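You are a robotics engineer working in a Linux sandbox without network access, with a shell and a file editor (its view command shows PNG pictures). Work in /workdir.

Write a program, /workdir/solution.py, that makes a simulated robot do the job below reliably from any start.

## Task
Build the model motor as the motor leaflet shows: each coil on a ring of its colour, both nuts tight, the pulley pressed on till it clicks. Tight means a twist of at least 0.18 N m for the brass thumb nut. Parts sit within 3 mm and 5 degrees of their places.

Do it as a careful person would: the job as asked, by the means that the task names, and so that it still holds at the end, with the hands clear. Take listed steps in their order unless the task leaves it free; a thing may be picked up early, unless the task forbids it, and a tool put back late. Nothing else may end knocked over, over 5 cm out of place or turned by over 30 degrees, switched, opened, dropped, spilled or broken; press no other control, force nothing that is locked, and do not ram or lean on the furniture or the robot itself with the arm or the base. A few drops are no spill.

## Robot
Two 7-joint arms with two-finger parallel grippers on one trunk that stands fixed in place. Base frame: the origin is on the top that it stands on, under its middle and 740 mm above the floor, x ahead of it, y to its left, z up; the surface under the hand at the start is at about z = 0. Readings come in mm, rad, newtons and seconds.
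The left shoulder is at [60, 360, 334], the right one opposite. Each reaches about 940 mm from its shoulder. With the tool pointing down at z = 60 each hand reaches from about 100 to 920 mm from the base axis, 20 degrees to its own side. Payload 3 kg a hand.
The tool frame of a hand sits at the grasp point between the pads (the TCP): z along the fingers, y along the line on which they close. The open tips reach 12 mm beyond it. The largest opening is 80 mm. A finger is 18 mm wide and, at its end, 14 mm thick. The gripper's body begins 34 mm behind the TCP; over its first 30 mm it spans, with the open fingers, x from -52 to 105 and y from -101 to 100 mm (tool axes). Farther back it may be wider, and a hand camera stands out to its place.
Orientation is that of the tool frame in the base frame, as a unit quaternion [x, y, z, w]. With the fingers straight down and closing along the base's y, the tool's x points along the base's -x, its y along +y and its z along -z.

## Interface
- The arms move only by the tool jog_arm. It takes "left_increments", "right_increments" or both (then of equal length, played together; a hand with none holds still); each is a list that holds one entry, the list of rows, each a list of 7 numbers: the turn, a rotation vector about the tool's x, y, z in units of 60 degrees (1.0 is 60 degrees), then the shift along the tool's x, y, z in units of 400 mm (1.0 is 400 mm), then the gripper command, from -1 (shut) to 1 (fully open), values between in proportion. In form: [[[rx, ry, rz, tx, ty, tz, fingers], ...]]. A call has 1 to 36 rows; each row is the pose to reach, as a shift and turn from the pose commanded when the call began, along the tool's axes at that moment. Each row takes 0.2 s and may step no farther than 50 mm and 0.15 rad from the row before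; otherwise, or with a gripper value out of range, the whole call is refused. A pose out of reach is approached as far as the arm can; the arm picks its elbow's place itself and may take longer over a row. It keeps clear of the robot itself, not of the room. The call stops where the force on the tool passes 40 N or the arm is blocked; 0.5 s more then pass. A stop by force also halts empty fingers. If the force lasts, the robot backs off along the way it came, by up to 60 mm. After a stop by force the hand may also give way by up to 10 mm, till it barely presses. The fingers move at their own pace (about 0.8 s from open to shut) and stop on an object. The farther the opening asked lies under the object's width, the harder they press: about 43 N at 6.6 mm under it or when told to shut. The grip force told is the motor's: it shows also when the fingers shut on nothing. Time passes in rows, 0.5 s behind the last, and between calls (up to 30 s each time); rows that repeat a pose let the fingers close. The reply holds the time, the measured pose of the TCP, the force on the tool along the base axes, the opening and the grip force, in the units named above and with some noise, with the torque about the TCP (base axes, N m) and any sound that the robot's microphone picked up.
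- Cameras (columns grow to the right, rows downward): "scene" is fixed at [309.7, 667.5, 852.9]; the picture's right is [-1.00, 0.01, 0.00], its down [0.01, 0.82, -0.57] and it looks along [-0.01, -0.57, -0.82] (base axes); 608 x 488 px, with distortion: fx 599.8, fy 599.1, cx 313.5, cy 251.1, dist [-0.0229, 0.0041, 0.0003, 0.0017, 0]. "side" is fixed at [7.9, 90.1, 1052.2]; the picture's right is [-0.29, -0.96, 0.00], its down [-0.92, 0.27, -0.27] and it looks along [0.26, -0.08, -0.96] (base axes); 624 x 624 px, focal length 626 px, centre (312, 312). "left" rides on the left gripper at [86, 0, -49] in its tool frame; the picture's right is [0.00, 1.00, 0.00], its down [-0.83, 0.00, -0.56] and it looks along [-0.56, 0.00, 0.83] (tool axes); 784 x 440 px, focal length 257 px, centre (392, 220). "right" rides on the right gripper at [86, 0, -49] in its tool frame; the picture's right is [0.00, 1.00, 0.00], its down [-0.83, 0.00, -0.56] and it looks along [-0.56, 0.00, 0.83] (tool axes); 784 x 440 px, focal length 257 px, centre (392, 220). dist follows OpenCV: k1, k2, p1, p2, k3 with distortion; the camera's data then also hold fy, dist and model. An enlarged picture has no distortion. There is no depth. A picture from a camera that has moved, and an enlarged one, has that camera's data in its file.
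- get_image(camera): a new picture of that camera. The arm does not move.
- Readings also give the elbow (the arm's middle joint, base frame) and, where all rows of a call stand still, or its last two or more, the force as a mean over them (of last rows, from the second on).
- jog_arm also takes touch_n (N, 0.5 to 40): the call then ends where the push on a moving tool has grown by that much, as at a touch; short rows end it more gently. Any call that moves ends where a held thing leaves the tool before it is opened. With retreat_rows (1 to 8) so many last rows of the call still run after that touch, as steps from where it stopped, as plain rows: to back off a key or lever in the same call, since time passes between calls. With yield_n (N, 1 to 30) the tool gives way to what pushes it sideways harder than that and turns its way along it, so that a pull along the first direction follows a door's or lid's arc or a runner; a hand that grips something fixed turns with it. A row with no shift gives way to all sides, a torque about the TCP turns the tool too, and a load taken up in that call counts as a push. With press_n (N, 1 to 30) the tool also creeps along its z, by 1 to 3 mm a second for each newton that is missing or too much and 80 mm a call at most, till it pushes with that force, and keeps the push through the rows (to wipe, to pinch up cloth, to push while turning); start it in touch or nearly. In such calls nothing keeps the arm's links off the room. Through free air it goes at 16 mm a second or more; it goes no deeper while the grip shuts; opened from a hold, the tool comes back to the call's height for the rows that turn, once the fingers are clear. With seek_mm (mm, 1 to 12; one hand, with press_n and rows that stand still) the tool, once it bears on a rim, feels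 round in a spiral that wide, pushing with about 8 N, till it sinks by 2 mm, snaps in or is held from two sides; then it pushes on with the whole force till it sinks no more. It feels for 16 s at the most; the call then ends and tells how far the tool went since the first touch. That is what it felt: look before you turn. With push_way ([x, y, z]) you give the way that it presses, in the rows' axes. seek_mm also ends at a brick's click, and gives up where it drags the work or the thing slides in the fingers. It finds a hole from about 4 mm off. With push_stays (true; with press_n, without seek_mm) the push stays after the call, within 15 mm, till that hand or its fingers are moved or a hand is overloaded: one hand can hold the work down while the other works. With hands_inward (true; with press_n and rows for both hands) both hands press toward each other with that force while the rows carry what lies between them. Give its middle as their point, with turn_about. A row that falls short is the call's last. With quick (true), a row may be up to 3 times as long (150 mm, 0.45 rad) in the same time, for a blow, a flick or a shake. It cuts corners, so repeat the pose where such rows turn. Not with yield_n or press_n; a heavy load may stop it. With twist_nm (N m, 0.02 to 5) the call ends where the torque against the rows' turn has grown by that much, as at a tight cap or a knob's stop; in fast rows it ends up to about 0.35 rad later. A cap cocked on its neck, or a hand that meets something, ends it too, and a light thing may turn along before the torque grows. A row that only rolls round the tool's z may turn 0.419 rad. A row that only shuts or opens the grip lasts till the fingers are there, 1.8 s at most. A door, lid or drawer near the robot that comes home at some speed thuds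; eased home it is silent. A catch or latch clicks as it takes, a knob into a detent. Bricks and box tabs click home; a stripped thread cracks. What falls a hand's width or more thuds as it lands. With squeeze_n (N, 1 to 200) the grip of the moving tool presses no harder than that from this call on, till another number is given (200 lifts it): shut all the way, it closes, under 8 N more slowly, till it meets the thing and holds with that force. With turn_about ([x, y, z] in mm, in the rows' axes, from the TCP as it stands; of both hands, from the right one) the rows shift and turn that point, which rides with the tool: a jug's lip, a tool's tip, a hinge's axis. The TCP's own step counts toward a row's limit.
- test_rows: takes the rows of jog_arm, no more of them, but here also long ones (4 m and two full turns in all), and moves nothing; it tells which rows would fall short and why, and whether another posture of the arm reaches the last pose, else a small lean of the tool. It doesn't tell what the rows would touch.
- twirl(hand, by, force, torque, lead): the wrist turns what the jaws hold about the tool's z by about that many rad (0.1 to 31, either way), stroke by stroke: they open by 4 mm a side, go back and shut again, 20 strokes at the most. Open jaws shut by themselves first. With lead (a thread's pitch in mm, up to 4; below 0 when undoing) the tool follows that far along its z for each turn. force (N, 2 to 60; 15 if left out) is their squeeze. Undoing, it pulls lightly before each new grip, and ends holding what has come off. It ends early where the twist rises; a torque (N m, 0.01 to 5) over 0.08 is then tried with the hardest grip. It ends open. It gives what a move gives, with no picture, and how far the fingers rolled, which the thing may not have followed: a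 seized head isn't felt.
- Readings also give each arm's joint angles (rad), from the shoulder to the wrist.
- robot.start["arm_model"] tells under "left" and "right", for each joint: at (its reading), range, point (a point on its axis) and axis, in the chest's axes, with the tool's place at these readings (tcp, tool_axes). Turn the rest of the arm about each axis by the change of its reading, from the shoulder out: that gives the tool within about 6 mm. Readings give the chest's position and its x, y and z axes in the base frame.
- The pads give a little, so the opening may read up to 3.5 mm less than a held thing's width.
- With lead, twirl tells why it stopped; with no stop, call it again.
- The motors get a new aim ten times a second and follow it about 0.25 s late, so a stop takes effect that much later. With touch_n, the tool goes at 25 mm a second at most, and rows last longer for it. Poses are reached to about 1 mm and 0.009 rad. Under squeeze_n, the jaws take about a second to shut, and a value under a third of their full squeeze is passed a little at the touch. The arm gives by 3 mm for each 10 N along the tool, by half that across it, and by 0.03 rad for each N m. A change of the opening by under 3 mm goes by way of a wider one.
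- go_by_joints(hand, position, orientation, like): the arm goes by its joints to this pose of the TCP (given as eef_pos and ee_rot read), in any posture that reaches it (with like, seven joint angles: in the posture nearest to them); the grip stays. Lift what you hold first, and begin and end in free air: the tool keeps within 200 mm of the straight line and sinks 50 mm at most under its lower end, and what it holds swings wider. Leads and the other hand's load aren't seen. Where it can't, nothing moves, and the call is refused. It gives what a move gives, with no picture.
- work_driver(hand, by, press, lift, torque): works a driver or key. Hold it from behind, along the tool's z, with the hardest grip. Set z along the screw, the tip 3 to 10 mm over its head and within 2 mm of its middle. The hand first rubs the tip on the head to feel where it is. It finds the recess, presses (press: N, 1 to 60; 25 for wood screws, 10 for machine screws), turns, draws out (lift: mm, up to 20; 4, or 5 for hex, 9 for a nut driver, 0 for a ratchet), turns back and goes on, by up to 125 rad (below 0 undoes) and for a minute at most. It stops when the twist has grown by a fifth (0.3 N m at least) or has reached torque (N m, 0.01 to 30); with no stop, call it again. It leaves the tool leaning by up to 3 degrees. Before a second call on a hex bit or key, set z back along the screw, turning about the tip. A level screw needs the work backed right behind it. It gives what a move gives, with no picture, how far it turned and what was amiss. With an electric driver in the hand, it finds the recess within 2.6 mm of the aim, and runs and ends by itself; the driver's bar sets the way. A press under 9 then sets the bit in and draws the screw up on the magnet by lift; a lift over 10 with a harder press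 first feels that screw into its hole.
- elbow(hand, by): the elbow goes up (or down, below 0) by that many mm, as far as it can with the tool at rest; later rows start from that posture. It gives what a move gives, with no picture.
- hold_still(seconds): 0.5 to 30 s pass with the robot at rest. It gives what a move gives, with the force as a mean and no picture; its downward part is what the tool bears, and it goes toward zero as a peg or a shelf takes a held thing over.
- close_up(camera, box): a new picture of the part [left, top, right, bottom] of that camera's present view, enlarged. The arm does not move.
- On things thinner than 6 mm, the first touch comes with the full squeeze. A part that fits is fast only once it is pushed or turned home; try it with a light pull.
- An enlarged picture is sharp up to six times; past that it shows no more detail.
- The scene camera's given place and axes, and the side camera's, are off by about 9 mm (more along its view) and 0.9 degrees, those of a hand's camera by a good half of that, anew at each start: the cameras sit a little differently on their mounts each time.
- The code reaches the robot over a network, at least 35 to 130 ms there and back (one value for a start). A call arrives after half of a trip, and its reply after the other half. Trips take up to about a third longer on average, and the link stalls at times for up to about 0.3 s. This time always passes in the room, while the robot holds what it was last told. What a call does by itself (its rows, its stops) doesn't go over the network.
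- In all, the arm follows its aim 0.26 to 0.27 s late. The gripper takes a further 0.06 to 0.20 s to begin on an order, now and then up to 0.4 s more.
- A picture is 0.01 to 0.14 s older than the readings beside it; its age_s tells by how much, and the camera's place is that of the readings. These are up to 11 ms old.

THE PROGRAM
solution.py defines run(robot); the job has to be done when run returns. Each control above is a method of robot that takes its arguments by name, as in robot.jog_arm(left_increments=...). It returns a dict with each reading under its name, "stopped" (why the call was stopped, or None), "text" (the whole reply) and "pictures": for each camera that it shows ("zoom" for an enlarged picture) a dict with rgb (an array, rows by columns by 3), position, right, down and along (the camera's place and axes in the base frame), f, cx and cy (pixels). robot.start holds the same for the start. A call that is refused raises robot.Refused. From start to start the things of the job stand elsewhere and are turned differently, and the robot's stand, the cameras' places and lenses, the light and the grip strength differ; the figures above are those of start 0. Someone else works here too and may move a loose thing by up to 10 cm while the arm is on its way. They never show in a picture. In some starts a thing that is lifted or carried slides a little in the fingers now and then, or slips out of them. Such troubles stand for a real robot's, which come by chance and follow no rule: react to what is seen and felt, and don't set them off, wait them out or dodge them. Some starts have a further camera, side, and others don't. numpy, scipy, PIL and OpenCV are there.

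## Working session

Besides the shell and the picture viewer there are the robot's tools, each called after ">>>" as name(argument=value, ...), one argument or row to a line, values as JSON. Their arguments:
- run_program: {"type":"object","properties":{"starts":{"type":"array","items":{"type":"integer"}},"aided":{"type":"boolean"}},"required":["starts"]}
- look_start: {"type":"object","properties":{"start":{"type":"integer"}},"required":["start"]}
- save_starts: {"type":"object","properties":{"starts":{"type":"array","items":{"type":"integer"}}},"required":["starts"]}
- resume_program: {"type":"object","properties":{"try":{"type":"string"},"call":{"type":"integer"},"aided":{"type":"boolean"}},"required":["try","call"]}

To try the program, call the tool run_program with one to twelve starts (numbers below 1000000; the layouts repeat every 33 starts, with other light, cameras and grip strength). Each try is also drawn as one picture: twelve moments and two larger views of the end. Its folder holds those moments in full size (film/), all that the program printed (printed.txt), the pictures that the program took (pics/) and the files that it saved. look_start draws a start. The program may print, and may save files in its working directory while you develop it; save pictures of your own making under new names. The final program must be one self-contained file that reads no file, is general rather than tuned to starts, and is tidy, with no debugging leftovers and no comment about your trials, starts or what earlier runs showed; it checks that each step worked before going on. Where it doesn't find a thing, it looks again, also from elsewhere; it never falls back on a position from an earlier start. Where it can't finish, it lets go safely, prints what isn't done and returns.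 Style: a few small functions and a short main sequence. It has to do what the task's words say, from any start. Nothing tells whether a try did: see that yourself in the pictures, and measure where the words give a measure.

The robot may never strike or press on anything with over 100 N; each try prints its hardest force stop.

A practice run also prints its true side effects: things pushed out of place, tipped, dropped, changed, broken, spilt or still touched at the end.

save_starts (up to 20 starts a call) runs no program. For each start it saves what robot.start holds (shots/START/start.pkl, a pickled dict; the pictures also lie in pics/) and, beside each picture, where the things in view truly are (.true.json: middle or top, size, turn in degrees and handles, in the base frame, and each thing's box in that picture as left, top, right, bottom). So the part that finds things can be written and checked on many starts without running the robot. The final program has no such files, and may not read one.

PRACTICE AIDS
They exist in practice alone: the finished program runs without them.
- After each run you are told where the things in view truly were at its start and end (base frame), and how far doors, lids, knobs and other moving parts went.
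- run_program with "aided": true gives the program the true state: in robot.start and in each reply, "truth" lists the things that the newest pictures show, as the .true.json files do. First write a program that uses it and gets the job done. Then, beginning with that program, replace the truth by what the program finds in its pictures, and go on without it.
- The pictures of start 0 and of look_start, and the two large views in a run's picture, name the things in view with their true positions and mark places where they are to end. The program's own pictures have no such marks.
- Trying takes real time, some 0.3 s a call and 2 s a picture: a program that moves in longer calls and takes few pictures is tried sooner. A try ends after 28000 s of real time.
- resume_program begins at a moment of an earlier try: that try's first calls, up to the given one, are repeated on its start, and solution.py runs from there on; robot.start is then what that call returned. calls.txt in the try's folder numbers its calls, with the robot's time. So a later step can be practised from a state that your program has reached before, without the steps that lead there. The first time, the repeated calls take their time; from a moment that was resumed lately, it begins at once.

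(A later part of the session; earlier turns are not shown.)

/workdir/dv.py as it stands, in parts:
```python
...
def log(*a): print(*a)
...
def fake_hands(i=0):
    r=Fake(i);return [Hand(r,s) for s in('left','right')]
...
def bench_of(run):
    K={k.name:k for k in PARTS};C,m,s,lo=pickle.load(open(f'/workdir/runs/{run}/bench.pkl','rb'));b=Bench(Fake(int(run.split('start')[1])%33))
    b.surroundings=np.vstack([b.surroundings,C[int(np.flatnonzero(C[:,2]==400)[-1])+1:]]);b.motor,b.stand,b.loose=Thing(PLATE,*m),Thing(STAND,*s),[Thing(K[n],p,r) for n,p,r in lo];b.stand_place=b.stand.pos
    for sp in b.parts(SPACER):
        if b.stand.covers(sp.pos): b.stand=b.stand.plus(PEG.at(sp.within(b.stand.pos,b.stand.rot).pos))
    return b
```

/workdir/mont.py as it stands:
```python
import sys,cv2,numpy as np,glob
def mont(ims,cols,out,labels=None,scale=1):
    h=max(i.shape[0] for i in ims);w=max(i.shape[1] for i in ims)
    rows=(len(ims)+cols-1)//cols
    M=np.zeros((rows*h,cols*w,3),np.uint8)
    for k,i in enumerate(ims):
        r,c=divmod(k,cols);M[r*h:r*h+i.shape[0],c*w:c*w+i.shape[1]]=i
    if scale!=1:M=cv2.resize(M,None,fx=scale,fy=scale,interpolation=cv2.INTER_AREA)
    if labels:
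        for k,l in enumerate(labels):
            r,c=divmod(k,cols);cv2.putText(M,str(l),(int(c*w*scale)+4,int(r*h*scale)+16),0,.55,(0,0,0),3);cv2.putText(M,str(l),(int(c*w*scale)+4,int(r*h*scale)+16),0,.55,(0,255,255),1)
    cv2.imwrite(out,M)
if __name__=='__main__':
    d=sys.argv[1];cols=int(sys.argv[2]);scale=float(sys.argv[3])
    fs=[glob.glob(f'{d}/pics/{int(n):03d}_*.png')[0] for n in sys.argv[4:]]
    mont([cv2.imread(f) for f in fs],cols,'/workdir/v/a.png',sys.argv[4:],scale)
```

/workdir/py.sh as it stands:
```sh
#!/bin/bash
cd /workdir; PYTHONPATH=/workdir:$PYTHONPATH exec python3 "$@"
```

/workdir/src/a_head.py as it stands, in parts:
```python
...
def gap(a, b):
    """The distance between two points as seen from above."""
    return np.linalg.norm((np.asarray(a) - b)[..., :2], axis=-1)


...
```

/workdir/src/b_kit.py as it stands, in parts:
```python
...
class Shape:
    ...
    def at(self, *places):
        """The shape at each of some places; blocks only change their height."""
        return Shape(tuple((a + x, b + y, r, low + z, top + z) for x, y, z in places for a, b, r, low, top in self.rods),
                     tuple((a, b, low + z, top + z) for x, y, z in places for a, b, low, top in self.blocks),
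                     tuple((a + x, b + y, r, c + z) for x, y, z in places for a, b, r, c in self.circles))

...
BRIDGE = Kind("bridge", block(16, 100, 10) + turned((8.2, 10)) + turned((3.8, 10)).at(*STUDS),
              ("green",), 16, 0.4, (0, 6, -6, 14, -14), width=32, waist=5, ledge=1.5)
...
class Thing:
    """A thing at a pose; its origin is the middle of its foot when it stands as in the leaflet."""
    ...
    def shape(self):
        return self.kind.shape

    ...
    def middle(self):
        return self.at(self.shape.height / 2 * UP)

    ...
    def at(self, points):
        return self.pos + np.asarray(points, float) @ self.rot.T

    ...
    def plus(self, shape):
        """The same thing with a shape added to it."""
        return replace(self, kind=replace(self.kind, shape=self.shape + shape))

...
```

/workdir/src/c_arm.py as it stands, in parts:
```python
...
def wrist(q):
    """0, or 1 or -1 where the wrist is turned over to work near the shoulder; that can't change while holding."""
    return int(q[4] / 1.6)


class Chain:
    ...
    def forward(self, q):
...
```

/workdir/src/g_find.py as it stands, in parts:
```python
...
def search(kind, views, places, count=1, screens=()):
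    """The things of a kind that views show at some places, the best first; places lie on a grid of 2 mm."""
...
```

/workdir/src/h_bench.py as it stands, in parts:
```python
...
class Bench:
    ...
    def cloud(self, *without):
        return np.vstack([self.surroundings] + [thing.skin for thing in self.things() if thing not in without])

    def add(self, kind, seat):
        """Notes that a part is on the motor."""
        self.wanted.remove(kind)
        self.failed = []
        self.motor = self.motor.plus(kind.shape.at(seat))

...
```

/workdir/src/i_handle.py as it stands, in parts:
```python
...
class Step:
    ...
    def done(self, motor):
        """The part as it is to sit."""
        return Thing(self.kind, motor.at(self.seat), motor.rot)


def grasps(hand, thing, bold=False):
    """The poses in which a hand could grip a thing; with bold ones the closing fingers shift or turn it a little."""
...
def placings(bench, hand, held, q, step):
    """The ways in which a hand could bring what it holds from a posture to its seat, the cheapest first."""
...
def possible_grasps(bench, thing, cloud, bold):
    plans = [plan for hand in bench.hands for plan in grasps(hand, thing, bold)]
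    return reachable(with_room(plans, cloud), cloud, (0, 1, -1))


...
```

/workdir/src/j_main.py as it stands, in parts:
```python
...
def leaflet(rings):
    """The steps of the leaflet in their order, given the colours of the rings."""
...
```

```bash
cd /workdir; for r in 032_start200 032_start208 032_start209 032_start170; do echo == $r; grep "twirl" runs/$r/log.txt | cut -c1-420; done
```

```text
== 032_start200
  #657 t960.5 twirl r  {'by': 31, 'force': 15, 'torque': 0.3, 'lead': 1.0} -> [314.3, 16.4, 109.8] F[0.4, 0.7, 0.3] T0.01 w38.9 g0.1  ['fingers rolled: 17.104', 'strokes: 6']
  #660 t1025.5 twirl r  {'by': 31, 'force': 15, 'torque': 0.3, 'lead': 1.0} -> [314.2, 16.0, 104.0] F[0.0, -0.2, 0.6] T0.02 w38.9 g0.1  ['fingers rolled: 15.533', 'strokes: 6']
  #663 t1074.0 twirl r  {'by': 31, 'force': 15, 'torque': 0.3, 'lead': 1.0} -> [313.3, 16.4, 107.0] F[-0.5, 0.2, 0.4] T0.01 w38.7 g0.1  ['fingers rolled: 6.528', 'strokes: 5', 'stopped: the twist at the wrist rose to the torque asked for']
  #718 t1250.8 twirl l  {'by': 31, 'force': 15, 'torque': 0.3, 'lead': 1.0} -> [312.9, -155.4, 111.2] F[-0.4, 0.1, -0.3] T0.01 w38.6 g0.0  ['fingers rolled: 20.246', 'strokes: 7']
  #721 t1315.3 twirl l  {'by': 31, 'force': 15, 'torque': 0.3, 'lead': 1.0} -> [312.4, -155.1, 106.6] F[-0.3, -0.9, 0.3] T0.02 w38.6 g0.1  ['fingers rolled: 15.708', 'strokes: 6']
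  #724 t1383.4 twirl l  {'by': 31, 'force': 15, 'torque': 0.3, 'lead': 1.0} -> [311.4, -155.1, 112.7] F[-0.8, 0.8, -1.2] T0.0 w39.2 g0.1  ['fingers rolled: 15.708', 'strokes: 6']
  #727 t1423.3 twirl l  {'by': 31, 'force': 15, 'torque': 0.3, 'lead': 1.0} -> [310.2, -156.0, 110.7] F[-0.2, 0.0, 0.2] T0.01 w39.3 g0.1  ['fingers rolled: 5.096', 'strokes: 4', 'stopped: the twist at the wrist rose to the torque asked for']
== 032_start208
  #560 t821.4 twirl r  {'by': 31, 'force': 15, 'torque': 0.3, 'lead': 1.0} -> [315.1, 166.2, 110.6] F[0.1, 0.2, 0.2] T-0.01 w40.0 g0.0  ['fingers rolled: 17.453', 'strokes: 7']
  #563 t885.0 twirl r  {'by': 31, 'force': 15, 'torque': 0.3, 'lead': 1.0} -> [314.6, 167.0, 105.0] F[0.5, 0.0, 0.0] T0.01 w38.8 g0.1  ['fingers rolled: 15.708', 'strokes: 6']
  #566 t935.2 twirl r  {'by': 31, 'force': 15, 'torque': 0.3, 'lead': 1.0} -> [315.2, 166.4, 106.6] F[0.8, -0.1, -1.0] T0.04 w38.8 g0.0  ['fingers rolled: 7.854', 'strokes: 5', 'stopped: it turns too hard, or the strokes slip, at about 0.29 N m']
  #620 t1062.5 twirl r  {'by': 31, 'force': 15, 'torque': 0.3, 'lead': 1.0} -> [315.2, -5.0, 107.0] F[0.0, -0.2, 0.7] T0.03 w38.8 g0.1  ['fingers rolled: 17.104', 'strokes: 6']
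  #623 t1125.4 twirl r  {'by': 31, 'force': 15, 'torque': 0.3, 'lead': 1.0} -> [314.8, -5.1, 104.8] F[-0.5, -0.3, -0.1] T0.01 w38.8 g0.1  ['fingers rolled: 15.533', 'strokes: 6']
  #626 t1187.0 twirl r  {'by': 31, 'force': 15, 'torque': 0.3, 'lead': 1.0} -> [314.4, -5.3, 106.2] F[0.9, 0.3, -0.5] T-0.02 w39.1 g0.1  ['fingers rolled: 9.111', 'strokes: 7']
  #629 t1257.8 twirl r  {'by': 31, 'force': 15, 'torque': 0.3, 'lead': 1.0} -> [312.1, -7.1, 112.5] F[-0.1, -0.4, 0.3] T0.01 w39.5 g0.1  ['fingers rolled: 17.104', 'strokes: 6']
  #632 t1325.2 twirl r  {'by': 31, 'force': 15, 'torque': 0.3, 'lead': 1.0} -> [311.2, -8.9, 110.2] F[-1.0, 0.0, 0.3] T-0.01 w39.3 g0.1  ['fingers rolled: 12.566', 'strokes: 7']
  #635 t1400.5 twirl r  {'by': 31, 'force': 15, 'torque': 0.3, 'lead': 1.0} -> [306.1, -10.5, 112.2] F[-0.8, 0.0, -0.3] T0.03 w39.6 g0.0  ['fingers rolled: 15.115', 'strokes: 7']
  #638 t1463.5 twirl r  {'by': 31, 'force': 15, 'torque': 0.3, 'lead': 1.0} -> [305.9, -13.5, 112.4] F[0.0, 0.2, 0.0] T-0.02 w40.1 g0.1  ['fingers rolled: 16.232', 'strokes: 6']
  #641 t1538.2 twirl r  {'by': 31, 'force': 15, 'torque': 0.3, 'lead': 1.0} -> [300.1, -15.2, 111.4] F[0.1, -0.5, 0.0] T0.02 w39.5 g0.1  ['fingers rolled: 14.661', 'strokes: 7']
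  #777 t1731.6 twirl r  {'by': 31, 'force': 15, 'torque': 0.3, 'lead': 1.0} -> [297.7, -17.3, 106.8] F[0.3, 0.0, -0.2] T0.03 w39.7 g0.0  ['fingers rolled: 8.919', 'strokes: 7', 'stopped: the twist at the wrist rose to the torque asked for']
== 032_start209
  #377 t621.1 twirl r  {'by': 31, 'force': 15, 'torque': 0.3, 'lead': 1.0} -> [264.7, 65.6, 111.5] F[0.3, -0.3, -0.1] T-0.02 w38.8 g0.1  ['fingers rolled: 17.104', 'strokes: 6']
  #380 t684.9 twirl r  {'by': 31, 'force': 15, 'torque': 0.3, 'lead': 1.0} -> [264.4, 65.8, 106.6] F[-0.1, 0.2, 0.4] T0.0 w38.8 g0.0  ['fingers rolled: 15.708', 'strokes: 6']
  #383 t735.2 twirl r  {'by': 31, 'force': 15, 'torque': 0.3, 'lead': 1.0} -> [264.1, 65.1, 108.0] F[-0.2, 1.1, 0.3] T0.02 w38.8 g0.1  ['fingers rolled: 7.906', 'strokes: 5', 'stopped: the twist at the wrist rose to the torque asked for']
  #411 t791.2 twirl l  {'by': 31, 'force': 15, 'torque': 0.3, 'lead': 1.0} -> [264.3, -97.5, 120.3] F[0.1, 0.9, -0.7] T-0.04 w0.0 g21.4  ['fingers rolled: 4.538', 'strokes: 2', 'stopped: the grip shut on nothing']
  #495 t930.8 twirl l  {'by': 31, 'force': 15, 'torque': 0.3, 'lead': 1.0} -> [264.8, -106.3, 110.9] F[-0.8, -0.3, -0.1] T-0.05 w38.9 g0.1  ['fingers rolled: 19.199', 'strokes: 7']
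  #498 t994.0 twirl l  {'by': 31, 'force': 15, 'torque': 0.3, 'lead': 1.0} -> [264.0, -106.0, 107.4] F[0.8, 0.1, 0.3] T-0.01 w38.9 g0.2  ['fingers rolled: 15.708', 'strokes: 6']
  #501 t1020.4 twirl l  {'by': 31, 'force': 15, 'torque': 0.3, 'lead': 1.0} -> [263.5, -106.1, 108.6] F[0.5, -0.3, 0.1] T0.02 w39.8 g0.1  ['fingers rolled: 2.67', 'strokes: 3', 'stopped: the twist at the wrist rose to the torque asked for']
== 032_start170
  #526 t796.6 twirl l  {'by': 31, 'force': 15, 'torque': 0.3, 'lead': 1.0} -> [314.9, 115.7, 108.3] F[0.1, 0.1, -0.6] T0.02 w38.9 g0.0  ['fingers rolled: 16.93', 'strokes: 6']
  #529 t859.5 twirl l  {'by': 31, 'force': 15, 'torque': 0.3, 'lead': 1.0} -> [314.4, 115.6, 106.6] F[0.3, 1.1, -0.5] T0.01 w38.9 g0.0  ['fingers rolled: 15.533', 'strokes: 6']
  #532 t922.3 twirl l  {'by': 31, 'force': 15, 'torque': 0.3, 'lead': 1.0} -> [312.9, 118.0, 108.4] F[0.0, 0.5, -0.2] T-0.01 w39.0 g0.1  ['fingers rolled: 15.708', 'strokes: 6']
  #535 t987.5 twirl l  {'by': 31, 'force': 15, 'torque': 0.3, 'lead': 1.0} -> [313.9, 120.1, 111.3] F[-0.3, -0.5, 1.2] T0.0 w39.8 g0.1  ['fingers rolled: 15.708', 'strokes: 6']
  #538 t1052.1 twirl l  {'by': 31, 'force': 15, 'torque': 0.3, 'lead': 1.0} -> [311.5, 124.1, 111.2] F[0.4, 0.4, 0.0] T-0.02 w39.4 g0.0  ['fingers rolled: 15.882', 'strokes: 6']
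  #541 t1115.4 twirl l  {'by': 31, 'force': 15, 'torque': 0.3, 'lead': 1.0} -> [310.1, 127.3, 112.1] F[-0.1, -0.3, 0.1] T0.0 w40.3 g0.1  ['fingers rolled: 15.708', 'strokes: 6']
  #544 t1166.5 twirl l  {'by': 31, 'force': 15, 'torque': 0.3, 'lead': 1.0} -> [310.2, 128.8, 109.3] F[0.1, 0.0, -0.1] T0.0 w40.3 g0.0  ['fingers rolled: 7.871', 'strokes: 5', 'stopped: the twist at the wrist rose to the torque asked for']
  #604 t1315.8 twirl r  {'by': 31, 'force': 15, 'torque': 0.3, 'lead': 1.0} -> [309.5, -43.0, 110.0] F[0.4, 0.1, -0.2] T0.03 w39.2 g0.1  ['fingers rolled: 17.802', 'strokes: 7']
  #607 t1377.9 twirl r  {'by': 31, 'force': 15, 'torque': 0.3, 'lead': 1.0} -> [309.7, -43.9, 104.4] F[-0.1, 0.4, 0.4] T-0.02 w39.2 g0.1  ['fingers rolled: 15.708', 'strokes: 6']
  #610 t1443.0 twirl r  {'by': 31, 'force': 15, 'torque': 0.3, 'lead': 1.0} -> [306.6, -44.7, 110.6] F[-0.5, -0.1, 0.6] T0.0 w39.4 g0.2  ['fingers rolled: 15.708', 'strokes: 6']
  #613 t1506.7 twirl r  {'by': 31, 'force': 15, 'torque': 0.3, 'lead': 1.0} -> [307.0, -47.8, 111.1] F[0.2, 0.0, 0.1] T-0.02 w40.1 g0.0  ['fingers rolled: 15.708', 'strokes: 6']
  #616 t1547.3 twirl r  {'by': 31, 'force': 15, 'torque': 0.3, 'lead': 1.0} -> [304.4, -48.5, 108.7] F[0.4, -0.6, 0.9] T0.02 w40.1 g0.0  ['fingers rolled: 5.009', 'strokes: 4', 'stopped: the twist at the wrist rose to the torque asked for']
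```

```bash
cd /workdir; grep -v '^  #' runs/032_start184/log.txt | grep -v "in hand\|motor \[\|depth" | cut -c1-170 | tail -62
```

```text
   sits [0.2 0.6 2.9] 2.1 0.68 0.79
===== yellow coil 107 wall 01:32:25
   poor route left [361.6 230.1  92.5] [ 82.1 502.2 116.2] [1963, 1604, 2084, 1806] [0.23, 0.26, -0.06, 2.5, 0.56, 1.16, 0.25] [-2.56, 0.2, 1.29, 2.83, 2.8, -0.55, 0.38]
   plan left  tilt -15 cost 83 open 40.0 [ 81.9 501.4  12. ]
   close look yellow coil [-0.7 -1.2  0. ] 0 0.87
   poor route left [ 80.8 502.8 116.2] [269.3 229.4  95. ] [] [-2.59, 0.2, 1.32, 2.83, 2.79, -0.55, 0.39] [0.76, 0.21, 0.21, 2.69, 2.46, -0.45, -0.49]
   poor route left [ 80.8 502.8 116.2] [269.1 229.7  95. ] [] [-2.59, 0.2, 1.32, 2.83, 2.79, -0.55, 0.39] [2.01, 0.13, -0.93, 2.88, 2.25, -0.2, -0.92]
   poor route left [ 80.8 502.8 116.2] [269.4 229.4  95. ] [] [-2.59, 0.2, 1.32, 2.83, 2.79, -0.55, 0.39] [0.56, 0.25, 0.35, 2.64, 2.51, -0.52, -0.33]
   poor route left [ 80.8 502.8 116.2] [269.8 230.2  95. ] [] [-2.59, 0.2, 1.32, 2.83, 2.79, -0.55, 0.39] [-0.74, 0.5, 1.23, 2.63, 2.64, -0.47, 1.71]
   poor route left [ 80.8 502.8 116.2] [269.6 230.3  95. ] [] [-2.59, 0.2, 1.32, 2.83, 2.79, -0.55, 0.39] [-0.86, 0.37, 1.27, 2.7, 2.83, -0.31, 1.99]
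TROUBLE there is nowhere to put it down 
   poor route left [ 81.4 499.5 126.5] [360.  576.1 391.3] [1517, 1517, 1517, 1517, 1517, 1517, 1517, 1517, 1517, 1517, 379, 268] [-2.79, 0.16, 1.5, 2.84, 2.86, -0.57, 0.
   poor route left [150.2 750.1 379.8] [ 80.8 502.7 116.2] [] [-1.29, -0.49, -0.04, 2.44, -0.02, 1.19, -0.01] [-2.56, 0.19, 1.28, 2.83, 2.8, -0.55, 0.36]
   poor route left [150.2 750.1 379.8] [ 80.4 502.7 116.2] [824, 824] [-1.29, -0.49, -0.04, 2.44, -0.02, 1.19, -0.01] [-0.45, 0.15, -1.22, 2.84, -2.79, -0.54, -0.18]
   plan left  tilt -15 cost 86 open 40.0 [ 80.6 502.   12. ]
   close look yellow coil [ 0.8 -0.7  0. ] 0 0.88
   poor route left [ 80.2 502.  116.3] [270.1 230.8  93.8] [] [-0.39, 0.17, -1.28, 2.85, -2.76, -0.54, -0.22] [-1.04, 0.14, 1.05, 2.9, -2.21, -0.17, 0.92]
   poor route left [ 80.2 502.  116.3] [269.9 229.4  93.8] [398] [-0.39, 0.17, -1.28, 2.85, -2.76, -0.54, -0.22] [1.99, 0.6, -1.41, 2.71, -2.36, -0.47, -2.21]
   sits [0.1 0.2 0.2] 0.4 0.7 0.7
===== blue coil 230 wall 01:38:44
   poor route left [271.  232.7  90.5] [389.1 485.7 117.4] [] [1.92, 0.53, -1.35, 2.7, -2.44, -0.44, -2.17] [-0.33, 0.12, 0.03, 2.53, -0.18, 1.01, -0.16]
   poor route left [271.  232.7  90.5] [150. 750. 380.] [254] [1.92, 0.53, -1.35, 2.7, -2.44, -0.44, -2.17] [-1.3, -0.49, -0.04, 2.44, -0.02, 1.19, -0.02]
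   plan right  tilt 0 cost 20 open 40.0 [434.8 161.8  12. ]
   close look blue coil [ 0.3  0.2 -0. ] 0 0.85
   sits [ 0.  -0.2 -0.2] 0.5 0.8 0.79
===== blue coil 263 wall 01:40:08
   plan left  tilt 15 cost 27 open 40.0 [387.6 485.7  12. ]
   close look blue coil [ 0.1  0.5 -0. ] 0 0.89
   sits [ 0.  -0.2  0. ] 0.4 0.8 0.8
===== rotor 292 wall 01:41:04
   plan right  tilt 15 cost 12 open 18.0 [ 349.2 -198.2   50.8]
   close look rotor [-0.8  0.6  1. ] 1 0.81
   sits [-0.2 -0.3 -0.9] 0.3 0.7 0.7
===== spacer 321 wall 01:42:04
   plan right  tilt 0 cost 10 open 26.0 [357.6  84.2  50. ]
   close look spacer [ 0.3 -0.2 -0. ] 0 0.77
   sits [ 0.6  1.2 -0.6] 0.5 0.59 0.6
===== spacer 349 wall 01:43:18
   plan right  tilt 0 cost 14 open 26.0 [237.5 -49.6  50. ]
   close look spacer [-0.5 -0.3 -0. ] 0 0.64
   sits [-0.4 -0.1 -0.2] 0.8 0.67 0.67
===== bridge 373 wall 01:44:20
   plan left  tilt 48 cost 39 open 42.0 [353.5 575.4   5. ]
   close look bridge [-0.2 -0.   0. ] 0 0.83
   sits [-0.3 -0.4  0.4] 0.3 0.79 0.79
===== bush 403 wall 01:45:27
   plan left  tilt 30 cost 22 open 34.0 [175.4 -91.8   9. ]
   close look bush [-0.8  0.6  0. ] 0 0.78
   sits [ 0.4 -0.5  0.2] 0.3 0.73 0.74
===== nut 425 wall 01:46:21
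   plan right  tilt 0 cost 17 open 36.0 [428.1 333.9   7.5]
   close look nut [0.7 0.7 0. ] 0 0.8
   sits [-0.3  1.3  0.6] 0.5 0.8 0.8
===== nut 471 wall 01:59:35
   nudge right [187.5  16.9  14.5] [0.0, 0.0, -1.0] [40. -1.  0.]
TROUBLE no hand gets at it 
TROUBLE no hand gets at it 
TROUBLE no hand gets at it 
TROUBLE no hand gets at it 
TROUBLE no hand gets at it 
TROUBLE no hand gets at it 
cpu 981.828425196 wall 02:23:56
```

```bash
cd /workdir; grep -v '^  #' runs/032_start187/log.txt | grep -v "in hand\|motor \[\|depth" | cut -c1-170 | head -40; grep REFUSED runs/032_start187/log.txt | cut -c1-260 | head -8
```

```text
begin wall 01:29:28
survey from /workdir/runs/028_start187
===== bush 2 wall 01:29:30
   plan right  tilt 15 cost 52 open 34.0 [ 369.2 -432.2    9. ]
   close look bush [-0.4  0.6  0. ] 0 0.69
   poor route right [ 368.5 -432.9  113.3] [ 265.8 -420.    65.8] [69] [-0.18, -0.08, -0.08, 2.82, 0.1, 0.67, 0.18] [-1.48, -0.95, 1.68, 2.99, 1.37, 1.13, -0.67]
   sits [ 0.2  0.1 -0. ] 0.1 0.78 0.79
===== red coil 29 wall 01:30:35
   plan left  tilt -15 cost 24 open 40.0 [140.3 -64.6  12. ]
   close look red coil [-1.  -1.6 -0. ] 0 0.9
   close look red coil [-0.8 -1.5 -0. ] 0 0.88
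   plan left  tilt -15 cost 20 open 40.0 [499.9 -85.4  12. ]
   close look red coil [ 0.6 -0.  -0. ] 0 0.88
TROUBLE it slipped out of the fingers 
   plan left  tilt -15 cost 24 open 40.0 [351.3 -53.4  12. ]
   close look red coil [-1.8 -0.3  0. ] 0 0.89
   close look red coil [2.2 1.5 0. ] 0 0.9
   plan left  tilt -15 cost 20 open 40.0 [ 501.5 -142.3   12. ]
   close look red coil [-0.1  0.3 -0. ] 0 0.91
   close look red coil [ 2.2  0.6 -0. ] 0 0.9
   plan left  tilt -15 cost 20 open 40.0 [ 503.1 -143.4   12. ]
   close look red coil [ 0.1 -0.2  0. ] 0 0.9
   close look red coil [2.4 1.2 0. ] 0 0.91
   plan left  tilt -15 cost 20 open 40.0 [ 502.1 -142.8   12. ]
   close look red coil [-0.5  0.3 -0. ] 0 0.9
   close look red coil [2.5 0.9 0. ] 0 0.9
TROUBLE it does not go on 
   plan left  tilt -15 cost 23 open 40.0 [ 499.4 -143.5   12. ]
   close look red coil [ 1.3 -1.4  0. ] 0 0.9
   close look red coil [ 1.4 -1.1  0. ] 0 0.91
   plan left  tilt -15 cost 20 open 40.0 [ 501.9 -144.6   12. ]
   close look red coil [ 0.3 -0.1  0. ] 0 0.9
   close look red coil [ 1.4 -1.1  0. ] 0 0.9
   plan left  tilt -15 cost 20 open 40.0 [ 500.7 -145.4   12. ]
   close look red coil [0.1 0.2 0. ] 0 0.9
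TROUBLE it slipped out of the fingers 
   plan left  tilt -15 cost 24 open 40.0 [ 527.7 -147.5   12. ]
   close look red coil [ 1.1 -1.   0. ] 0 0.91
   poor route left [ 529.  -147.   114.4] [ 244.6 -380.7   94.8] [297, 64, 65] [0.43, 0.72, 0.41, 1.69, -0.01, 0.72, -1.35] [1.05, 0.94, 0.33, 1.35, -0.04, 0.77, -1.1]
   close look red coil [ 1.3 -1.4  0. ] 0 0.91
  #54 go_by_joints left REFUSED it found no way there; nothing moved [ 244. -381.   95.] [1.05, 0.94, 0.32, 1.35, -0.04, 0.77, -1.1]
  #157 go_by_joints left REFUSED it found no way there; nothing moved [ 244. -381.   95.] [1.05, 0.94, 0.32, 1.35, -0.04, 0.77, -1.1]
  #182 go_by_joints left REFUSED it found no way there; nothing moved [ 244. -381.   94.] [1.05, 0.94, 0.33, 1.34, -0.04, 0.77, -1.1]
  #206 go_by_joints left REFUSED it found no way there; nothing moved [ 244. -381.   94.] [1.05, 0.94, 0.32, 1.34, -0.04, 0.77, -1.1]
  #230 go_by_joints left REFUSED it found no way there; nothing moved [ 243. -382.   94.] [1.05, 0.94, 0.32, 1.34, -0.04, 0.77, -1.1]
  #321 go_by_joints left REFUSED it found no way there; nothing moved [ 244. -381.   95.] [1.05, 0.94, 0.32, 1.35, -0.04, 0.77, -1.1]
  #343 go_by_joints left REFUSED it found no way there; nothing moved [ 244. -381.   95.] [1.05, 0.94, 0.32, 1.35, -0.04, 0.77, -1.1]
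  #442 go_by_joints left REFUSED it found no way there; nothing moved [ 245. -381.   95.] [1.05, 0.94, 0.33, 1.35, -0.04, 0.77, -1.1]
```

```bash
cd /workdir; cat > exp/p1.py <<'E'
from dv import *
b=bench_of('028_start187');steps=leaflet(['yellow','blue','red']*2)
print(b.motor.pos,[ (t.kind.name,t.middle.round()) for t in b.loose])
for step in steps:
    th=Thing(step.kind,np.array([400.,-100,0]))
    out=[]
    for h in b.hands:
        seen=set()
        for g in grasps(h,th):
            tilt=round(np.degrees(np.arcsin(-g.rot[2,0])));key=(tilt,round(g.held.pos[0]/10) if step.kind is BRIDGE else 0)
            if key in seen: continue
            seen.add(key)
            for q in ([0]*7,[0,0,0,0,2,0,0],[0,0,0,0,-2,0,0]):
                P=placings(b,h,g.held,np.array(q),step)
                if P:
                    j=h.chain.forward(P[0].q[None])[2][0];o=j[0]*[1,-1,1]
                    balls=np.array([j[5],(j[5]+j[6])/2,.7*j[5]+.3*j[3],j[3]])
                    out.append(f"{h.side[0]}{tilt}{'w' if q[4] else ''}:{len(P)}/{P[0].cost:.0f}"+(f"/d{cdist(balls,o[None]).min():.0f}" if h.side=='left' else ''))
    print(step.kind.name,step.done(b.motor).pos.round(),' '.join(out))
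    b.add(step.kind,step.seat)
E
OMP_NUM_THREADS=1 ./py.sh exp/p1.py; grep -n "REFUSED" runs/0[23]*/log.txt | cut -c1-200 | awk -F: '{print $1}' | uniq -c; grep -B8 -m1 REFUSED runs/032_start187/log.txt | cut -c1-220
```

```text
[ 265.26 -419.73    0.11] [('red coil', array([351., -53.,  12.])), ('pulley', array([ 231., -257.,    8.])), ('nut', array([ 383., -469.,    8.])), ('red coil', array([140., -65.,  12.])), ('yellow coil', array([ 279., -122.,   12.])), ('bridge', array([ 389., -232.,    5.])), ('yellow coil', array([ 135., -516.,   12.])), ('nut', array([  71., -194.,    7.])), ('blue coil', array([ 305., -198.,   12.])), ('blue coil', array([  17., -228.,   12.])), ('bush', array([ 369., -432.,    9.])), ('rotor', array([  39., -625.,   50.])), ('spacer', array([ 349., -631.,   50.])), ('spacer', array([ 224., -761.,   50.])), ('bush', array([ 418., -486.,   12.]))]
bush [ 265. -420.   12.] l-15:4/23/d237 l15:4/18/d231 r0w:13/38 r0w:15/38 r-15:2/36 r-15w:14/39 r-15w:11/41 r15:2/33 r15w:10/39 r15w:10/39
red coil [ 243. -382.   20.] l15:2/14/d223 r0w:2/46 r0w:2/44 r-15w:2/38 r-15w:2/38 r15w:4/38 r15w:4/36 r-30:2/25 r30:2/23
red coil [ 287. -458.   20.] l-15:2/19/d224 l15:1/20/d215 l-30:4/15/d233 l30:3/12/d258 r0w:11/33 r0w:13/33 r-15:5/21 r-15w:7/36 r-15w:7/34 r15:6/23 r15w:9/33 r15w:10/33 r-30:6/11 r-30w:2/44 r30:6/14 r30w:2/37 r30w:2/37 r-48:4/9
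yellow coil [ 309. -420.   20.] l-15:4/16/d244 l15:4/8/d259 l-30:3/21/d287 l30:3/17/d275 r0w:8/35 r0w:9/35 r-15:2/20 r-15w:7/34 r-15w:7/33 r15:4/21 r15w:6/34 r15w:7/34 r-30:4/13 r-30w:5/34 r-30w:4/41 r30:5/16 r30w:4/40 r30w:4/39 r-48:2/9
yellow coil [ 221. -420.   20.] l-30:1/21/d215 l30:1/16/d233
blue coil [ 287. -382.   20.] l0:5/20/d214 l-15:1/21/d216 l15:1/17/d213 r0w:5/39 r0w:5/39 r-15:3/26 r-15w:1/47 r-15w:1/46 r15:2/27 r15w:2/42 r15w:1/40 r-30:3/15 r30:3/16 r-48:2/11
blue coil [ 243. -458.   20.] r0w:5/40 r0w:3/41
rotor [ 265. -420.   14.] l-15:4/7/d230 l15:5/7/d230 l-30:3/5/d252 l30:4/4/d250 l-48:4/6/d267 r0w:13/35 r0w:11/35 r-15w:1/42 r15w:2/41 r15w:2/42 r-30:8/13 r30:9/12 r-48:10/3
spacer [ 265. -335.   20.] l0:2/20/d218 l-15:5/13/d223 l15:6/9/d238 l-30:5/9/d252 l30:5/8/d249 l-48:7/9/d284 r-30:4/21 r30:4/21 r-48:6/9
spacer [ 265. -505.   20.] r-15:6/20 r-15w:2/42 r-15w:4/38 r15:7/19 r15w:1/42 r15w:3/43 r-30:8/8 r30:8/9 r30w:1/54 r-48:9/7
bridge [ 265. -420.   80.] r0w:1/54 r-30:1/23 r-30:1/17 r30:1/22 r30:1/17 r-48:1/12
bush [ 265. -420.   82.] l-15:3/19/d230 l15:4/19/d231 l-30:3/16/d250 l30:3/14/d245 l-48:4/13/d263 r-30:8/22 r30:9/23 r-48:11/12
nut [ 265. -335.   90.] l0:5/17/d213 r0w:9/42 r0w:7/42
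nut [ 265. -505.   90.] r0w:5/41 r0w:6/41
pulley [ 265. -420.  106.] l-15:4/10/d231 l15:5/9/d229 l-30:4/7/d251 l30:4/6/d246 l-48:4/7/d287 r-30:8/15 r30:9/14 r-48:11/5
     21 runs/020_start0/log.txt
     60 runs/020_start8/log.txt
     22 runs/021_start1/log.txt
     51 runs/021_start20/log.txt
      1 runs/021_start8/log.txt
     16 runs/022_start100/log.txt
     29 runs/022_start102/log.txt
      1 runs/022_start104/log.txt
      1 runs/022_start121/log.txt
     10 runs/022_start130/log.txt
      7 runs/025_start133/log.txt
      1 runs/025_start135/log.txt
      3 runs/025_start138/log.txt
      3 runs/025_start161/log.txt
      1 runs/025_start163/log.txt
      6 runs/026_start163/log.txt
      1 runs/028_start170/log.txt
      5 runs/028_start171/log.txt
     20 runs/028_start184/log.txt
      3 runs/028_start185/log.txt
     16 runs/028_start187/log.txt
     13 runs/028_start196/log.txt
     10 runs/029_start200/log.txt
      4 runs/029_start202/log.txt
      4 runs/029_start208/log.txt
      3 runs/029_start209/log.txt
     46 runs/029_start210/log.txt
      8 runs/029_start211/log.txt
      7 runs/032_start170/log.txt
     16 runs/032_start184/log.txt
     23 runs/032_start187/log.txt
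      7 runs/032_start200/log.txt
      9 runs/032_start208/log.txt
      2 runs/032_start209/log.txt
  #46 t69.7 go_by_joints l   -> [140.6, -66.5, 51.9] F[0.8, 0.7, 0.4] T0.0 w40.2 g0.1 dq 0.07 
  #47 t71.3 jog_arm l [ 6.5  0.  24.1] {'touch_n': 8} -> [140.2, -65.8, 26.6] F[0.1, 1.2, -0.6] T0.01 w40.2 g0.0  
  #48 t72.2 jog_arm l [0. 0. 0.]  -> [140.2, -65.8, 26.7] F[-0.4, -0.8, -0.1] T0.02 w28.6 g35.0  
  #49 t73.4 jog_arm l [ -3.9   0.  -14.5] {'touch_n': 8} -> [140.7, -65.8, 40.9] F[0.3, 0.1, 0.2] T0.0 w28.6 g34.7  
  #50 t74.8 jog_arm l [-19.4   0.  -72.4]  -> [139.2, -66.2, 116.9] F[0.3, 0.1, -0.6] T0.0 w28.6 g34.5  
  #52 t77.6 go_by_joints l   -> [369.4, -66.3, 149.9] F[0.2, 0.8, -0.2] T-0.01 w28.6 g35.5 dq 0.01 
  #53 t79.2 go_by_joints l   -> [367.9, -224.0, 149.2] F[0.2, 0.3, -1.0] T0.0 w28.6 g34.9 dq 0.02 
  #54 t82.0 go_by_joints l   -> [370.4, -381.2, 149.8] F[-0.4, 0.1, -0.4] T-0.02 w28.6 g35.2 dq 0.04 
  #54 go_by_joints left REFUSED it found no way there; nothing moved [ 244. -381.   95.] [1.05, 0.94, 0.32, 1.35, -0.04, 0.77, -1.1]
```

```bash
cd /workdir; cat > exp/p2.py <<'E'
from dv import *
import sys
for run in sys.argv[1:]:
    b=bench_of(run);steps=leaflet(['yellow','blue','red']*2)
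    built=b.motor
    for s in steps: built=built.plus(s.kind.shape.at(s.seat))
    end=np.vstack([b.surroundings,built.skin,b.stand.skin])
    print(run,b.motor.pos,b.stand.pos)
    for th in b.loose:
        def d(P): return f"{len(P)}"+(f"/{P[0].hand.side[0]}{round(np.degrees(np.arcsin(-P[0].rot[2,0])))}{'w' if wrist(P[0].q) else ''}/{P[0].cost:.0f}" if P else '')
        E=possible_grasps(b,th,end,False)
        if len(E)<12 or E[0].cost>30:
            print('  ',th.kind.name,th.middle.round(),'end',d(E),d(possible_grasps(b,th,end,True)),'now',d(possible_grasps(b,th,b.cloud(th),False)),d(possible_grasps(b,th,b.cloud(th),True)))
E
OMP_NUM_THREADS=1 ./py.sh exp/p2.py 028_start184 028_start187; grep -A400 "nudge right" runs/032_start184/log.txt | grep -v "get_image\|close_up" | sed -n 30,75p | cut -c1-200
```

```text
028_start184 [314.14 230.18   0.1 ] [303.51  14.1   -0.01]
   pulley [179. 370.   8.] end 0 3/l-58/27 now 0 10/l-58/26
   bridge [354. 575.   5.] end 5/l-48/29 6/l-58/28 now 5/l-48/29 6/l-58/28
   nut [180. 285.   8.] end 0 0 now 3/r-48/24 26/r30/20
   yellow coil [ 82. 501.  12.] end 10/l-48/27 265/l-58/17 now 10/l-48/27 265/l-58/17
028_start187 [ 265.26 -419.73    0.11] [ 292.73 -703.54   -0.02]
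   blue coil [  17. -228.   12.] end 9/r-48/30 91/r-48/25 now 9/r-48/30 82/r-48/25
   bush [ 418. -486.   12.] end 3/r0/15 90/r0/15 now 6/r0/15 136/r0/15
  #543 t1040.2 go_by_joints r   -> [380.1, -76.1, 391.4] F[0.6, -0.8, 0.0] T0.03 w80.2 g0.1 dq 0.01 
  #548 t1042.0 go_by_joints r   -> [299.3, 24.0, 391.0] F[0.0, 0.3, 0.3] T-0.01 w80.2 g0.1 dq 0.14 
  #553 t1073.5 jog_arm r [0. 0. 0.]  -> [299.7, 23.7, 391.0] F[0.5, -0.2, -0.6] T0.0 w59.0 g0.0  
  #554 t1075.2 go_by_joints r   -> [370.1, 23.5, 391.5] F[0.0, 0.4, 0.5] T0.04 w59.0 g0.1 dq 0.01 
  #555 t1077.8 go_by_joints r   -> [369.7, 273.8, 259.7] F[-0.1, 0.6, 0.0] T0.01 w59.0 g0.0 dq 0.01 
  #555 go_by_joints right REFUSED it found no way there; nothing moved [196. 274.  69.] [1.24, 0.8, 0.01, 1.56, 0.51, 1.1, 0.77]
TROUBLE no hand gets at it 
  #556 t1109.5 go_by_joints r   -> [369.3, 273.0, 339.9] F[-0.7, -0.2, 0.1] T-0.02 w59.0 g0.0 dq 0.06 
  #557 t1112.2 go_by_joints r   -> [402.8, 117.6, 345.5] F[0.8, 0.0, 0.9] T0.01 w59.0 g0.2 dq 0.01 
  #558 t1113.8 go_by_joints r   -> [435.6, -38.6, 350.3] F[0.5, -0.3, 0.0] T0.0 w59.0 g0.0 dq 0.12 
  #559 t1116.4 go_by_joints r   -> [502.8, -349.3, 360.1] F[0.1, 0.6, 0.3] T0.03 w59.0 g0.1 dq 0.00 
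  #560 t1118.3 go_by_joints r   -> [365.3, -591.1, 369.6] F[0.1, 0.4, 0.1] T0.01 w59.0 g0.0 dq 0.02 
  #561 t1120.3 go_by_joints r   -> [149.9, -749.5, 380.2] F[-0.3, 1.0, -0.5] T-0.02 w59.0 g0.1 dq 0.00 
  #563 t1123.7 go_by_joints l   -> [400.1, 615.8, 391.2] F[0.3, -0.5, 0.4] T-0.01 w79.7 g0.0 dq 0.03 
  #568 t1125.7 go_by_joints l   -> [319.9, 515.9, 391.1] F[0.3, 0.6, -0.7] T-0.03 w79.7 g0.0 dq 0.01 
  #573 t1127.8 go_by_joints l   -> [449.9, 416.3, 391.4] F[0.2, 1.3, 0.9] T0.0 w79.7 g0.0 dq 0.00 
  #578 t1129.7 go_by_joints l   -> [380.1, 316.2, 391.4] F[-0.3, -0.1, -0.3] T-0.03 w79.7 g0.1 dq 0.01 
  #583 t1131.5 go_by_joints l   -> [300.1, 216.3, 390.9] F[0.3, 0.1, -0.1] T0.0 w79.7 g0.0 dq 0.01 
  #588 t1133.7 go_by_joints l   -> [420.0, 115.5, 391.3] F[-0.6, -0.6, -0.4] T0.0 w79.7 g0.0 dq 0.01 
  #593 t1136.1 go_by_joints l   -> [340.4, 16.3, 391.0] F[0.3, -0.3, 0.8] T0.01 w79.7 g0.1 dq 0.17 
  #597 t1138.4 go_by_joints l   -> [430.8, 230.9, 388.0] F[-0.1, 0.3, -1.0] T0.03 w79.7 g0.1 dq 0.00 
  #598 t1140.1 go_by_joints l   -> [470.2, 456.8, 385.6] F[-0.2, -0.2, -0.6] T0.02 w79.7 g0.1 dq 0.00 
  #599 t1142.5 go_by_joints l   -> [335.3, 631.1, 382.7] F[0.5, 1.0, -0.4] T0.01 w79.7 g0.1 dq 0.03 
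  #600 t1144.3 go_by_joints l   -> [150.3, 750.0, 380.4] F[0.3, 0.6, -0.4] T-0.01 w79.7 g0.0 dq 0.01 
  #602 t1145.4 jog_arm r [0. 0. 0.]  -> [150.0, -749.3, 379.9] F[0.1, -0.8, -0.5] T-0.03 w79.7 g0.0  
  #603 t1147.4 go_by_joints r   -> [315.4, -651.8, 382.2] F[0.5, 0.1, 0.7] T0.01 w79.7 g0.1 dq 0.02 
  #604 t1149.7 go_by_joints r   -> [445.3, -511.6, 385.9] F[-0.7, -0.5, -0.6] T-0.02 w79.7 g0.1 dq 0.00 
  #605 t1152.1 go_by_joints r   -> [443.0, -314.2, 388.1] F[-0.5, 0.5, 0.8] T0.01 w79.7 g0.0 dq 0.01 
  #606 t1153.8 go_by_joints r   -> [419.9, -116.0, 391.5] F[-0.3, 0.2, 0.0] T0.01 w79.7 g0.2 dq 0.00 
  #611 t1155.5 go_by_joints r   -> [339.8, -15.8, 391.2] F[0.2, -0.2, 0.6] T0.02 w79.7 g0.0 dq 0.16 
  #616 t1187.0 jog_arm r [0. 0. 0.]  -> [340.3, -16.3, 391.3] F[0.8, -0.2, 0.2] T0.0 w59.0 g0.0  
  #616 go_by_joints right REFUSED it found no way there; nothing moved [197. 274.  69.] [1.24, 0.8, 0.01, 1.56, 0.51, 1.11, 0.77]
TROUBLE no hand gets at it 
  #617 t1219.6 go_by_joints r   -> [430.7, -229.5, 388.1] F[0.9, 0.0, 0.6] T0.01 w59.0 g0.1 dq 0.01 
  #618 t1221.3 go_by_joints r   -> [470.6, -455.7, 385.7] F[-0.1, -0.4, 0.4] T-0.03 w59.0 g0.0 dq 0.00 
  #619 t1223.8 go_by_joints r   -> [335.2, -631.2, 383.0] F[-0.1, 0.0, -0.1] T0.02 w59.0 g0.0 dq 0.02 
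  #620 t1226.2 go_by_joints r   -> [150.6, -749.6, 380.0] F[0.3, -0.2, -0.6] T-0.02 w59.0 g0.1 dq 0.00 
  #622 t1230.8 go_by_joints l   -> [250.0, 636.6, 391.6] F[-1.1, 0.0, 0.1] T0.01 w79.7 g0.0 dq 0.04 
  #627 t1232.6 go_by_joints l   -> [320.4, 536.1, 391.1] F[0.2, 0.7, 0.1] T-0.02 w79.7 g0.0 dq 0.03 
  #632 t1235.2 go_by_joints l   -> [239.9, 436.1, 391.5] F[0.7, -1.2, -0.8] T0.0 w79.7 g0.0 dq 0.00 
  #637 t1237.6 go_by_joints l   -> [370.1, 335.2, 391.0] F[0.6, 0.4, -0.3] T0.0 w79.7 g0.0 dq 0.01 
  #642 t1239.5 go_by_joints l   -> [300.4, 235.9, 391.1] F[-0.6, -0.8, -0.1] T0.02 w79.7 g0.1 dq 0.01 
  #647 t1241.4 go_by_joints l   -> [220.0, 135.9, 391.7] F[0.7, 1.6, -0.6] T-0.01 w79.7 g0.0 dq 0.03 
  #652 t1243.6 go_by_joints l   -> [340.1, 36.1, 391.2] F[0.0, -0.5, -0.4] T0.01 w79.7 g0.1 dq 0.04 
  #657 t1245.5 go_by_joints l   -> [259.4, -64.1, 391.2] F[0.8, -0.4, 0.5] T0.01 w79.7 g0.1 dq 0.10 
  #661 t1248.1 go_by_joints l   -> [392.3, 164.8, 388.4] F[-0.7, -0.3, -0.7] T-0.03 w79.7 g0.1 dq 0.01 
```

```bash
cd /workdir; ls runs/032_start184; grep -m3 go_by runs/032_start184/calls.txt | cut -c1-400; cat > exp/p3.py <<'E'
from dv import *
import re
H=dict(zip(('left','right'),fake_hands()))
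rows=[]
for f in sorted(glob.glob('runs/0[23]*/log.txt')):
    if int(f[5:8])<25: continue
    for l in open(f):
        m=re.search(r'go_by_joints (\w+) REFUSED (.*?) \[(.*?)\] \[(.*?)\]',l)
        if m:
            h=H[m[1]];q=np.array([float(x) for x in m[4].split(',')]);pos,rot,j,_=h.chain.forward(q[None]);o=h.chain.shoulder*[1,-1,1]
            j=j[0];rows.append((f[5:17],m[1][0],m[2][:22],tuple(np.round(pos[0],-1)),round(np.linalg.norm(j[5]-o)),round(gap(j[5],o)),round(j[5][2]),round(gap(pos[0],o)),round(gap(pos[0],h.chain.shoulder)),wrist(q)))
seen=set()
for r in rows:
    k=r[1:4]
    if k not in seen and r[4]<330: seen.add(k);print(*[tuple(int(y) for y in x) if isinstance(x,tuple) else x for x in r])
print(len(rows),Counter((r[2],r[4]<330,r[9]) for r in rows))
E
./py.sh exp/p3.py
```

```text
calls.txt
dumps.pkl
film
film.png
log.txt
pics
printed.txt
solution.py
3 11.1 s go_by_joints
4 12.9 s go_by_joints
7 16.1 s go_by_joints
025_start133 r it found no way there; (290, 270, 120) 264 264 324 247 672 0
025_start133 r it found no way there; (250, 370, 120) 236 235 310 192 752 0
025_start133 r it found no way there; (320, 370, 120) 243 243 333 257 770 0
025_start133 r it found no way there; (250, 370, 110) 272 269 294 194 752 0
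025_start133 r it found no way there; (310, 370, 120) 237 237 336 251 770 0
025_start135 r it found no way there; (310, 170, 140) 254 253 358 316 588 0
025_start138 r it found no way there; (340, 390, 140) 265 265 323 285 797 0
025_start138 r it found no way there; (210, 370, 120) 236 232 293 148 742 0
025_start161 r it found no way there; (-10, 180, 110) 253 253 320 195 544 0
025_start161 l it found no way there; (250, -350, 110) 273 272 310 195 735 0
025_start163 l it found no way there; (250, -280, 160) 258 254 378 211 667 0
026_start163 l it found no way there; (180, -330, 70) 233 225 274 127 697 0
026_start163 l it found no way there; (190, -340, 70) 241 230 262 130 717 0
026_start163 l it found no way there; (280, -250, 140) 253 252 357 247 652 0
026_start163 l it found no way there; (280, -260, 120) 255 255 338 247 655 0
026_start163 l it found no way there; (280, -250, 120) 252 252 338 244 649 0
026_start163 l it found no way there; (280, -250, 110) 248 248 335 242 651 0
028_start171 r it found no way there; (350, 390, 150) 266 266 330 289 804 0
028_start171 r it found no way there; (250, 180, 100) 261 260 308 260 574 0
028_start171 r it found no way there; (260, 130, 150) 251 250 352 301 533 0
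028_start171 r it found no way there; (350, 320, 150) 286 285 358 297 743 0
028_start184 r it found no way there; (360, 400, 150) 234 234 343 301 818 0
028_start184 r it found no way there; (320, 310, 170) 264 260 382 260 722 0
028_start184 r it found no way there; (310, 320, 180) 271 267 382 253 722 0
028_start184 r it found no way there; (310, 320, 170) 262 258 382 258 722 0
028_start184 r it found no way there; (310, 320, 140) 256 255 346 257 722 0
028_start184 r it found no way there; (320, 320, 140) 256 256 347 260 722 0
028_start184 r it found no way there; (320, 310, 140) 250 249 347 259 721 0
028_start184 r it found no way there; (190, 270, 70) 240 235 283 157 644 0
028_start187 l it found no way there; (290, -390, 170) 258 256 366 233 782 0
028_start187 l it found no way there; (260, -420, 70) 229 214 254 214 807 0
028_start187 l it found no way there; (270, -420, 70) 210 191 247 215 807 0
028_start187 l it found no way there; (270, -420, 60) 213 191 241 213 804 0
028_start187 l it found no way there; (260, -420, 60) 231 214 247 212 805 0
028_start187 l it found no way there; (370, -420, 150) 278 278 324 317 838 0
028_start196 l it found no way there; (250, -270, 160) 258 255 374 211 664 0
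028_start196 l it found no way there; (260, -280, 160) 257 253 378 212 668 0
028_start196 r it found no way there; (250, 300, 110) 219 219 316 204 689 0
028_start196 r it found no way there; (260, 300, 110) 223 223 315 204 688 0
028_start196 r it found no way there; (260, 300, 100) 232 231 312 206 686 0
028_start196 r it found no way there; (250, 360, 110) 266 260 277 188 745 0
028_start196 r it found no way there; (240, 360, 110) 261 251 263 184 744 0
028_start196 r it found no way there; (240, 370, 110) 228 225 297 184 748 0
028_start196 r it found no way there; (240, 360, 340) 319 279 488 183 747 0
029_start200 l it found no way there; (330, -310, 180) 277 272 386 277 726 0
029_start200 l it found no way there; (300, -310, 160) 273 272 357 246 710 0
029_start200 l it found no way there; (300, -410, 160) 260 259 305 250 810 0
029_start200 l it found no way there; (230, -280, 120) 241 241 328 191 661 0
029_start200 l it found no way there; (230, -280, 110) 243 243 324 190 658 0
029_start200 l it found no way there; (300, -280, 110) 251 251 329 257 680 0
029_start202 r it found no way there; (310, 180, 140) 246 245 356 307 591 0
029_start202 l it found no way there; (250, -240, 110) 260 260 332 223 627 0
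029_start202 l it found no way there; (240, -240, 120) 255 255 336 218 627 0
029_start202 r it found no way there; (270, 390, 110) 274 268 275 217 784 0
029_start208 r it found no way there; (130, 270, 120) 282 275 268 119 631 0
029_start208 r it found no way there; (140, 270, 120) 267 263 286 118 633 0
029_start208 r it found no way there; (270, 260, 70) 293 288 280 238 652 0
029_start209 l it found no way there; (240, -310, 160) 260 256 374 189 693 0
029_start210 l it found no way there; (350, -310, 170) 281 278 371 296 734 0
029_start210 l it found no way there; (270, -420, 160) 258 258 325 218 803 0
029_start211 l it found no way there; (280, -360, 160) 252 249 371 219 754 0
029_start211 l it found no way there; (290, -360, 170) 256 252 381 226 759 0
029_start211 l it found no way there; (290, -360, 160) 255 253 367 231 757 0
029_start211 l it found no way there; (310, -280, 180) 267 260 394 264 686 0
029_start211 l it found no way there; (310, -280, 170) 271 265 389 265 685 0
032_start170 l it found no way there; (190, -240, 80) 261 258 293 181 611 0
032_start170 l it found no way there; (370, -300, 150) 233 232 357 316 729 0
032_start170 l it found no way there; (320, -260, 130) 252 251 355 283 670 0
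032_start170 l it found no way there; (370, -250, 130) 262 262 348 324 685 0
032_start170 l it found no way there; (290, -370, 80) 231 226 286 234 762 0
032_start170 r it found no way there; (230, 380, 110) 246 239 276 173 759 0
032_start184 r it found no way there; (320, 320, 170) 264 260 379 260 724 0
032_start184 r it found no way there; (320, 320, 180) 258 253 382 261 723 0
032_start184 r it found no way there; (310, 310, 170) 274 270 378 258 718 0
032_start184 r it found no way there; (310, 310, 140) 262 261 349 257 721 0
032_start184 r it found no way there; (200, 270, 70) 245 239 280 161 649 0
032_start187 l it found no way there; (250, -380, 90) 227 220 281 187 761 0
032_start187 l it found no way there; (240, -380, 100) 222 217 285 184 765 0
032_start187 l it found no way there; (240, -380, 90) 222 216 282 182 761 0
032_start200 l it found no way there; (200, -260, 100) 246 246 317 175 634 0
032_start208 r it found no way there; (310, 350, 110) 241 240 315 248 753 0
032_start208 r it found no way there; (300, 350, 110) 230 229 317 244 754 0
032_start208 r it found no way there; (310, 350, 200) 269 266 375 250 748 0
032_start208 r it found no way there; (310, 350, 150) 265 264 328 247 748 0
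032_start208 r it found no way there; (310, 350, 260) 284 264 439 248 750 0
218 Counter({('it found no way there;', True, 0): 161, ('it found no way there;', False, 0): 54, ('it found no way there;', False, -1): 3})
```

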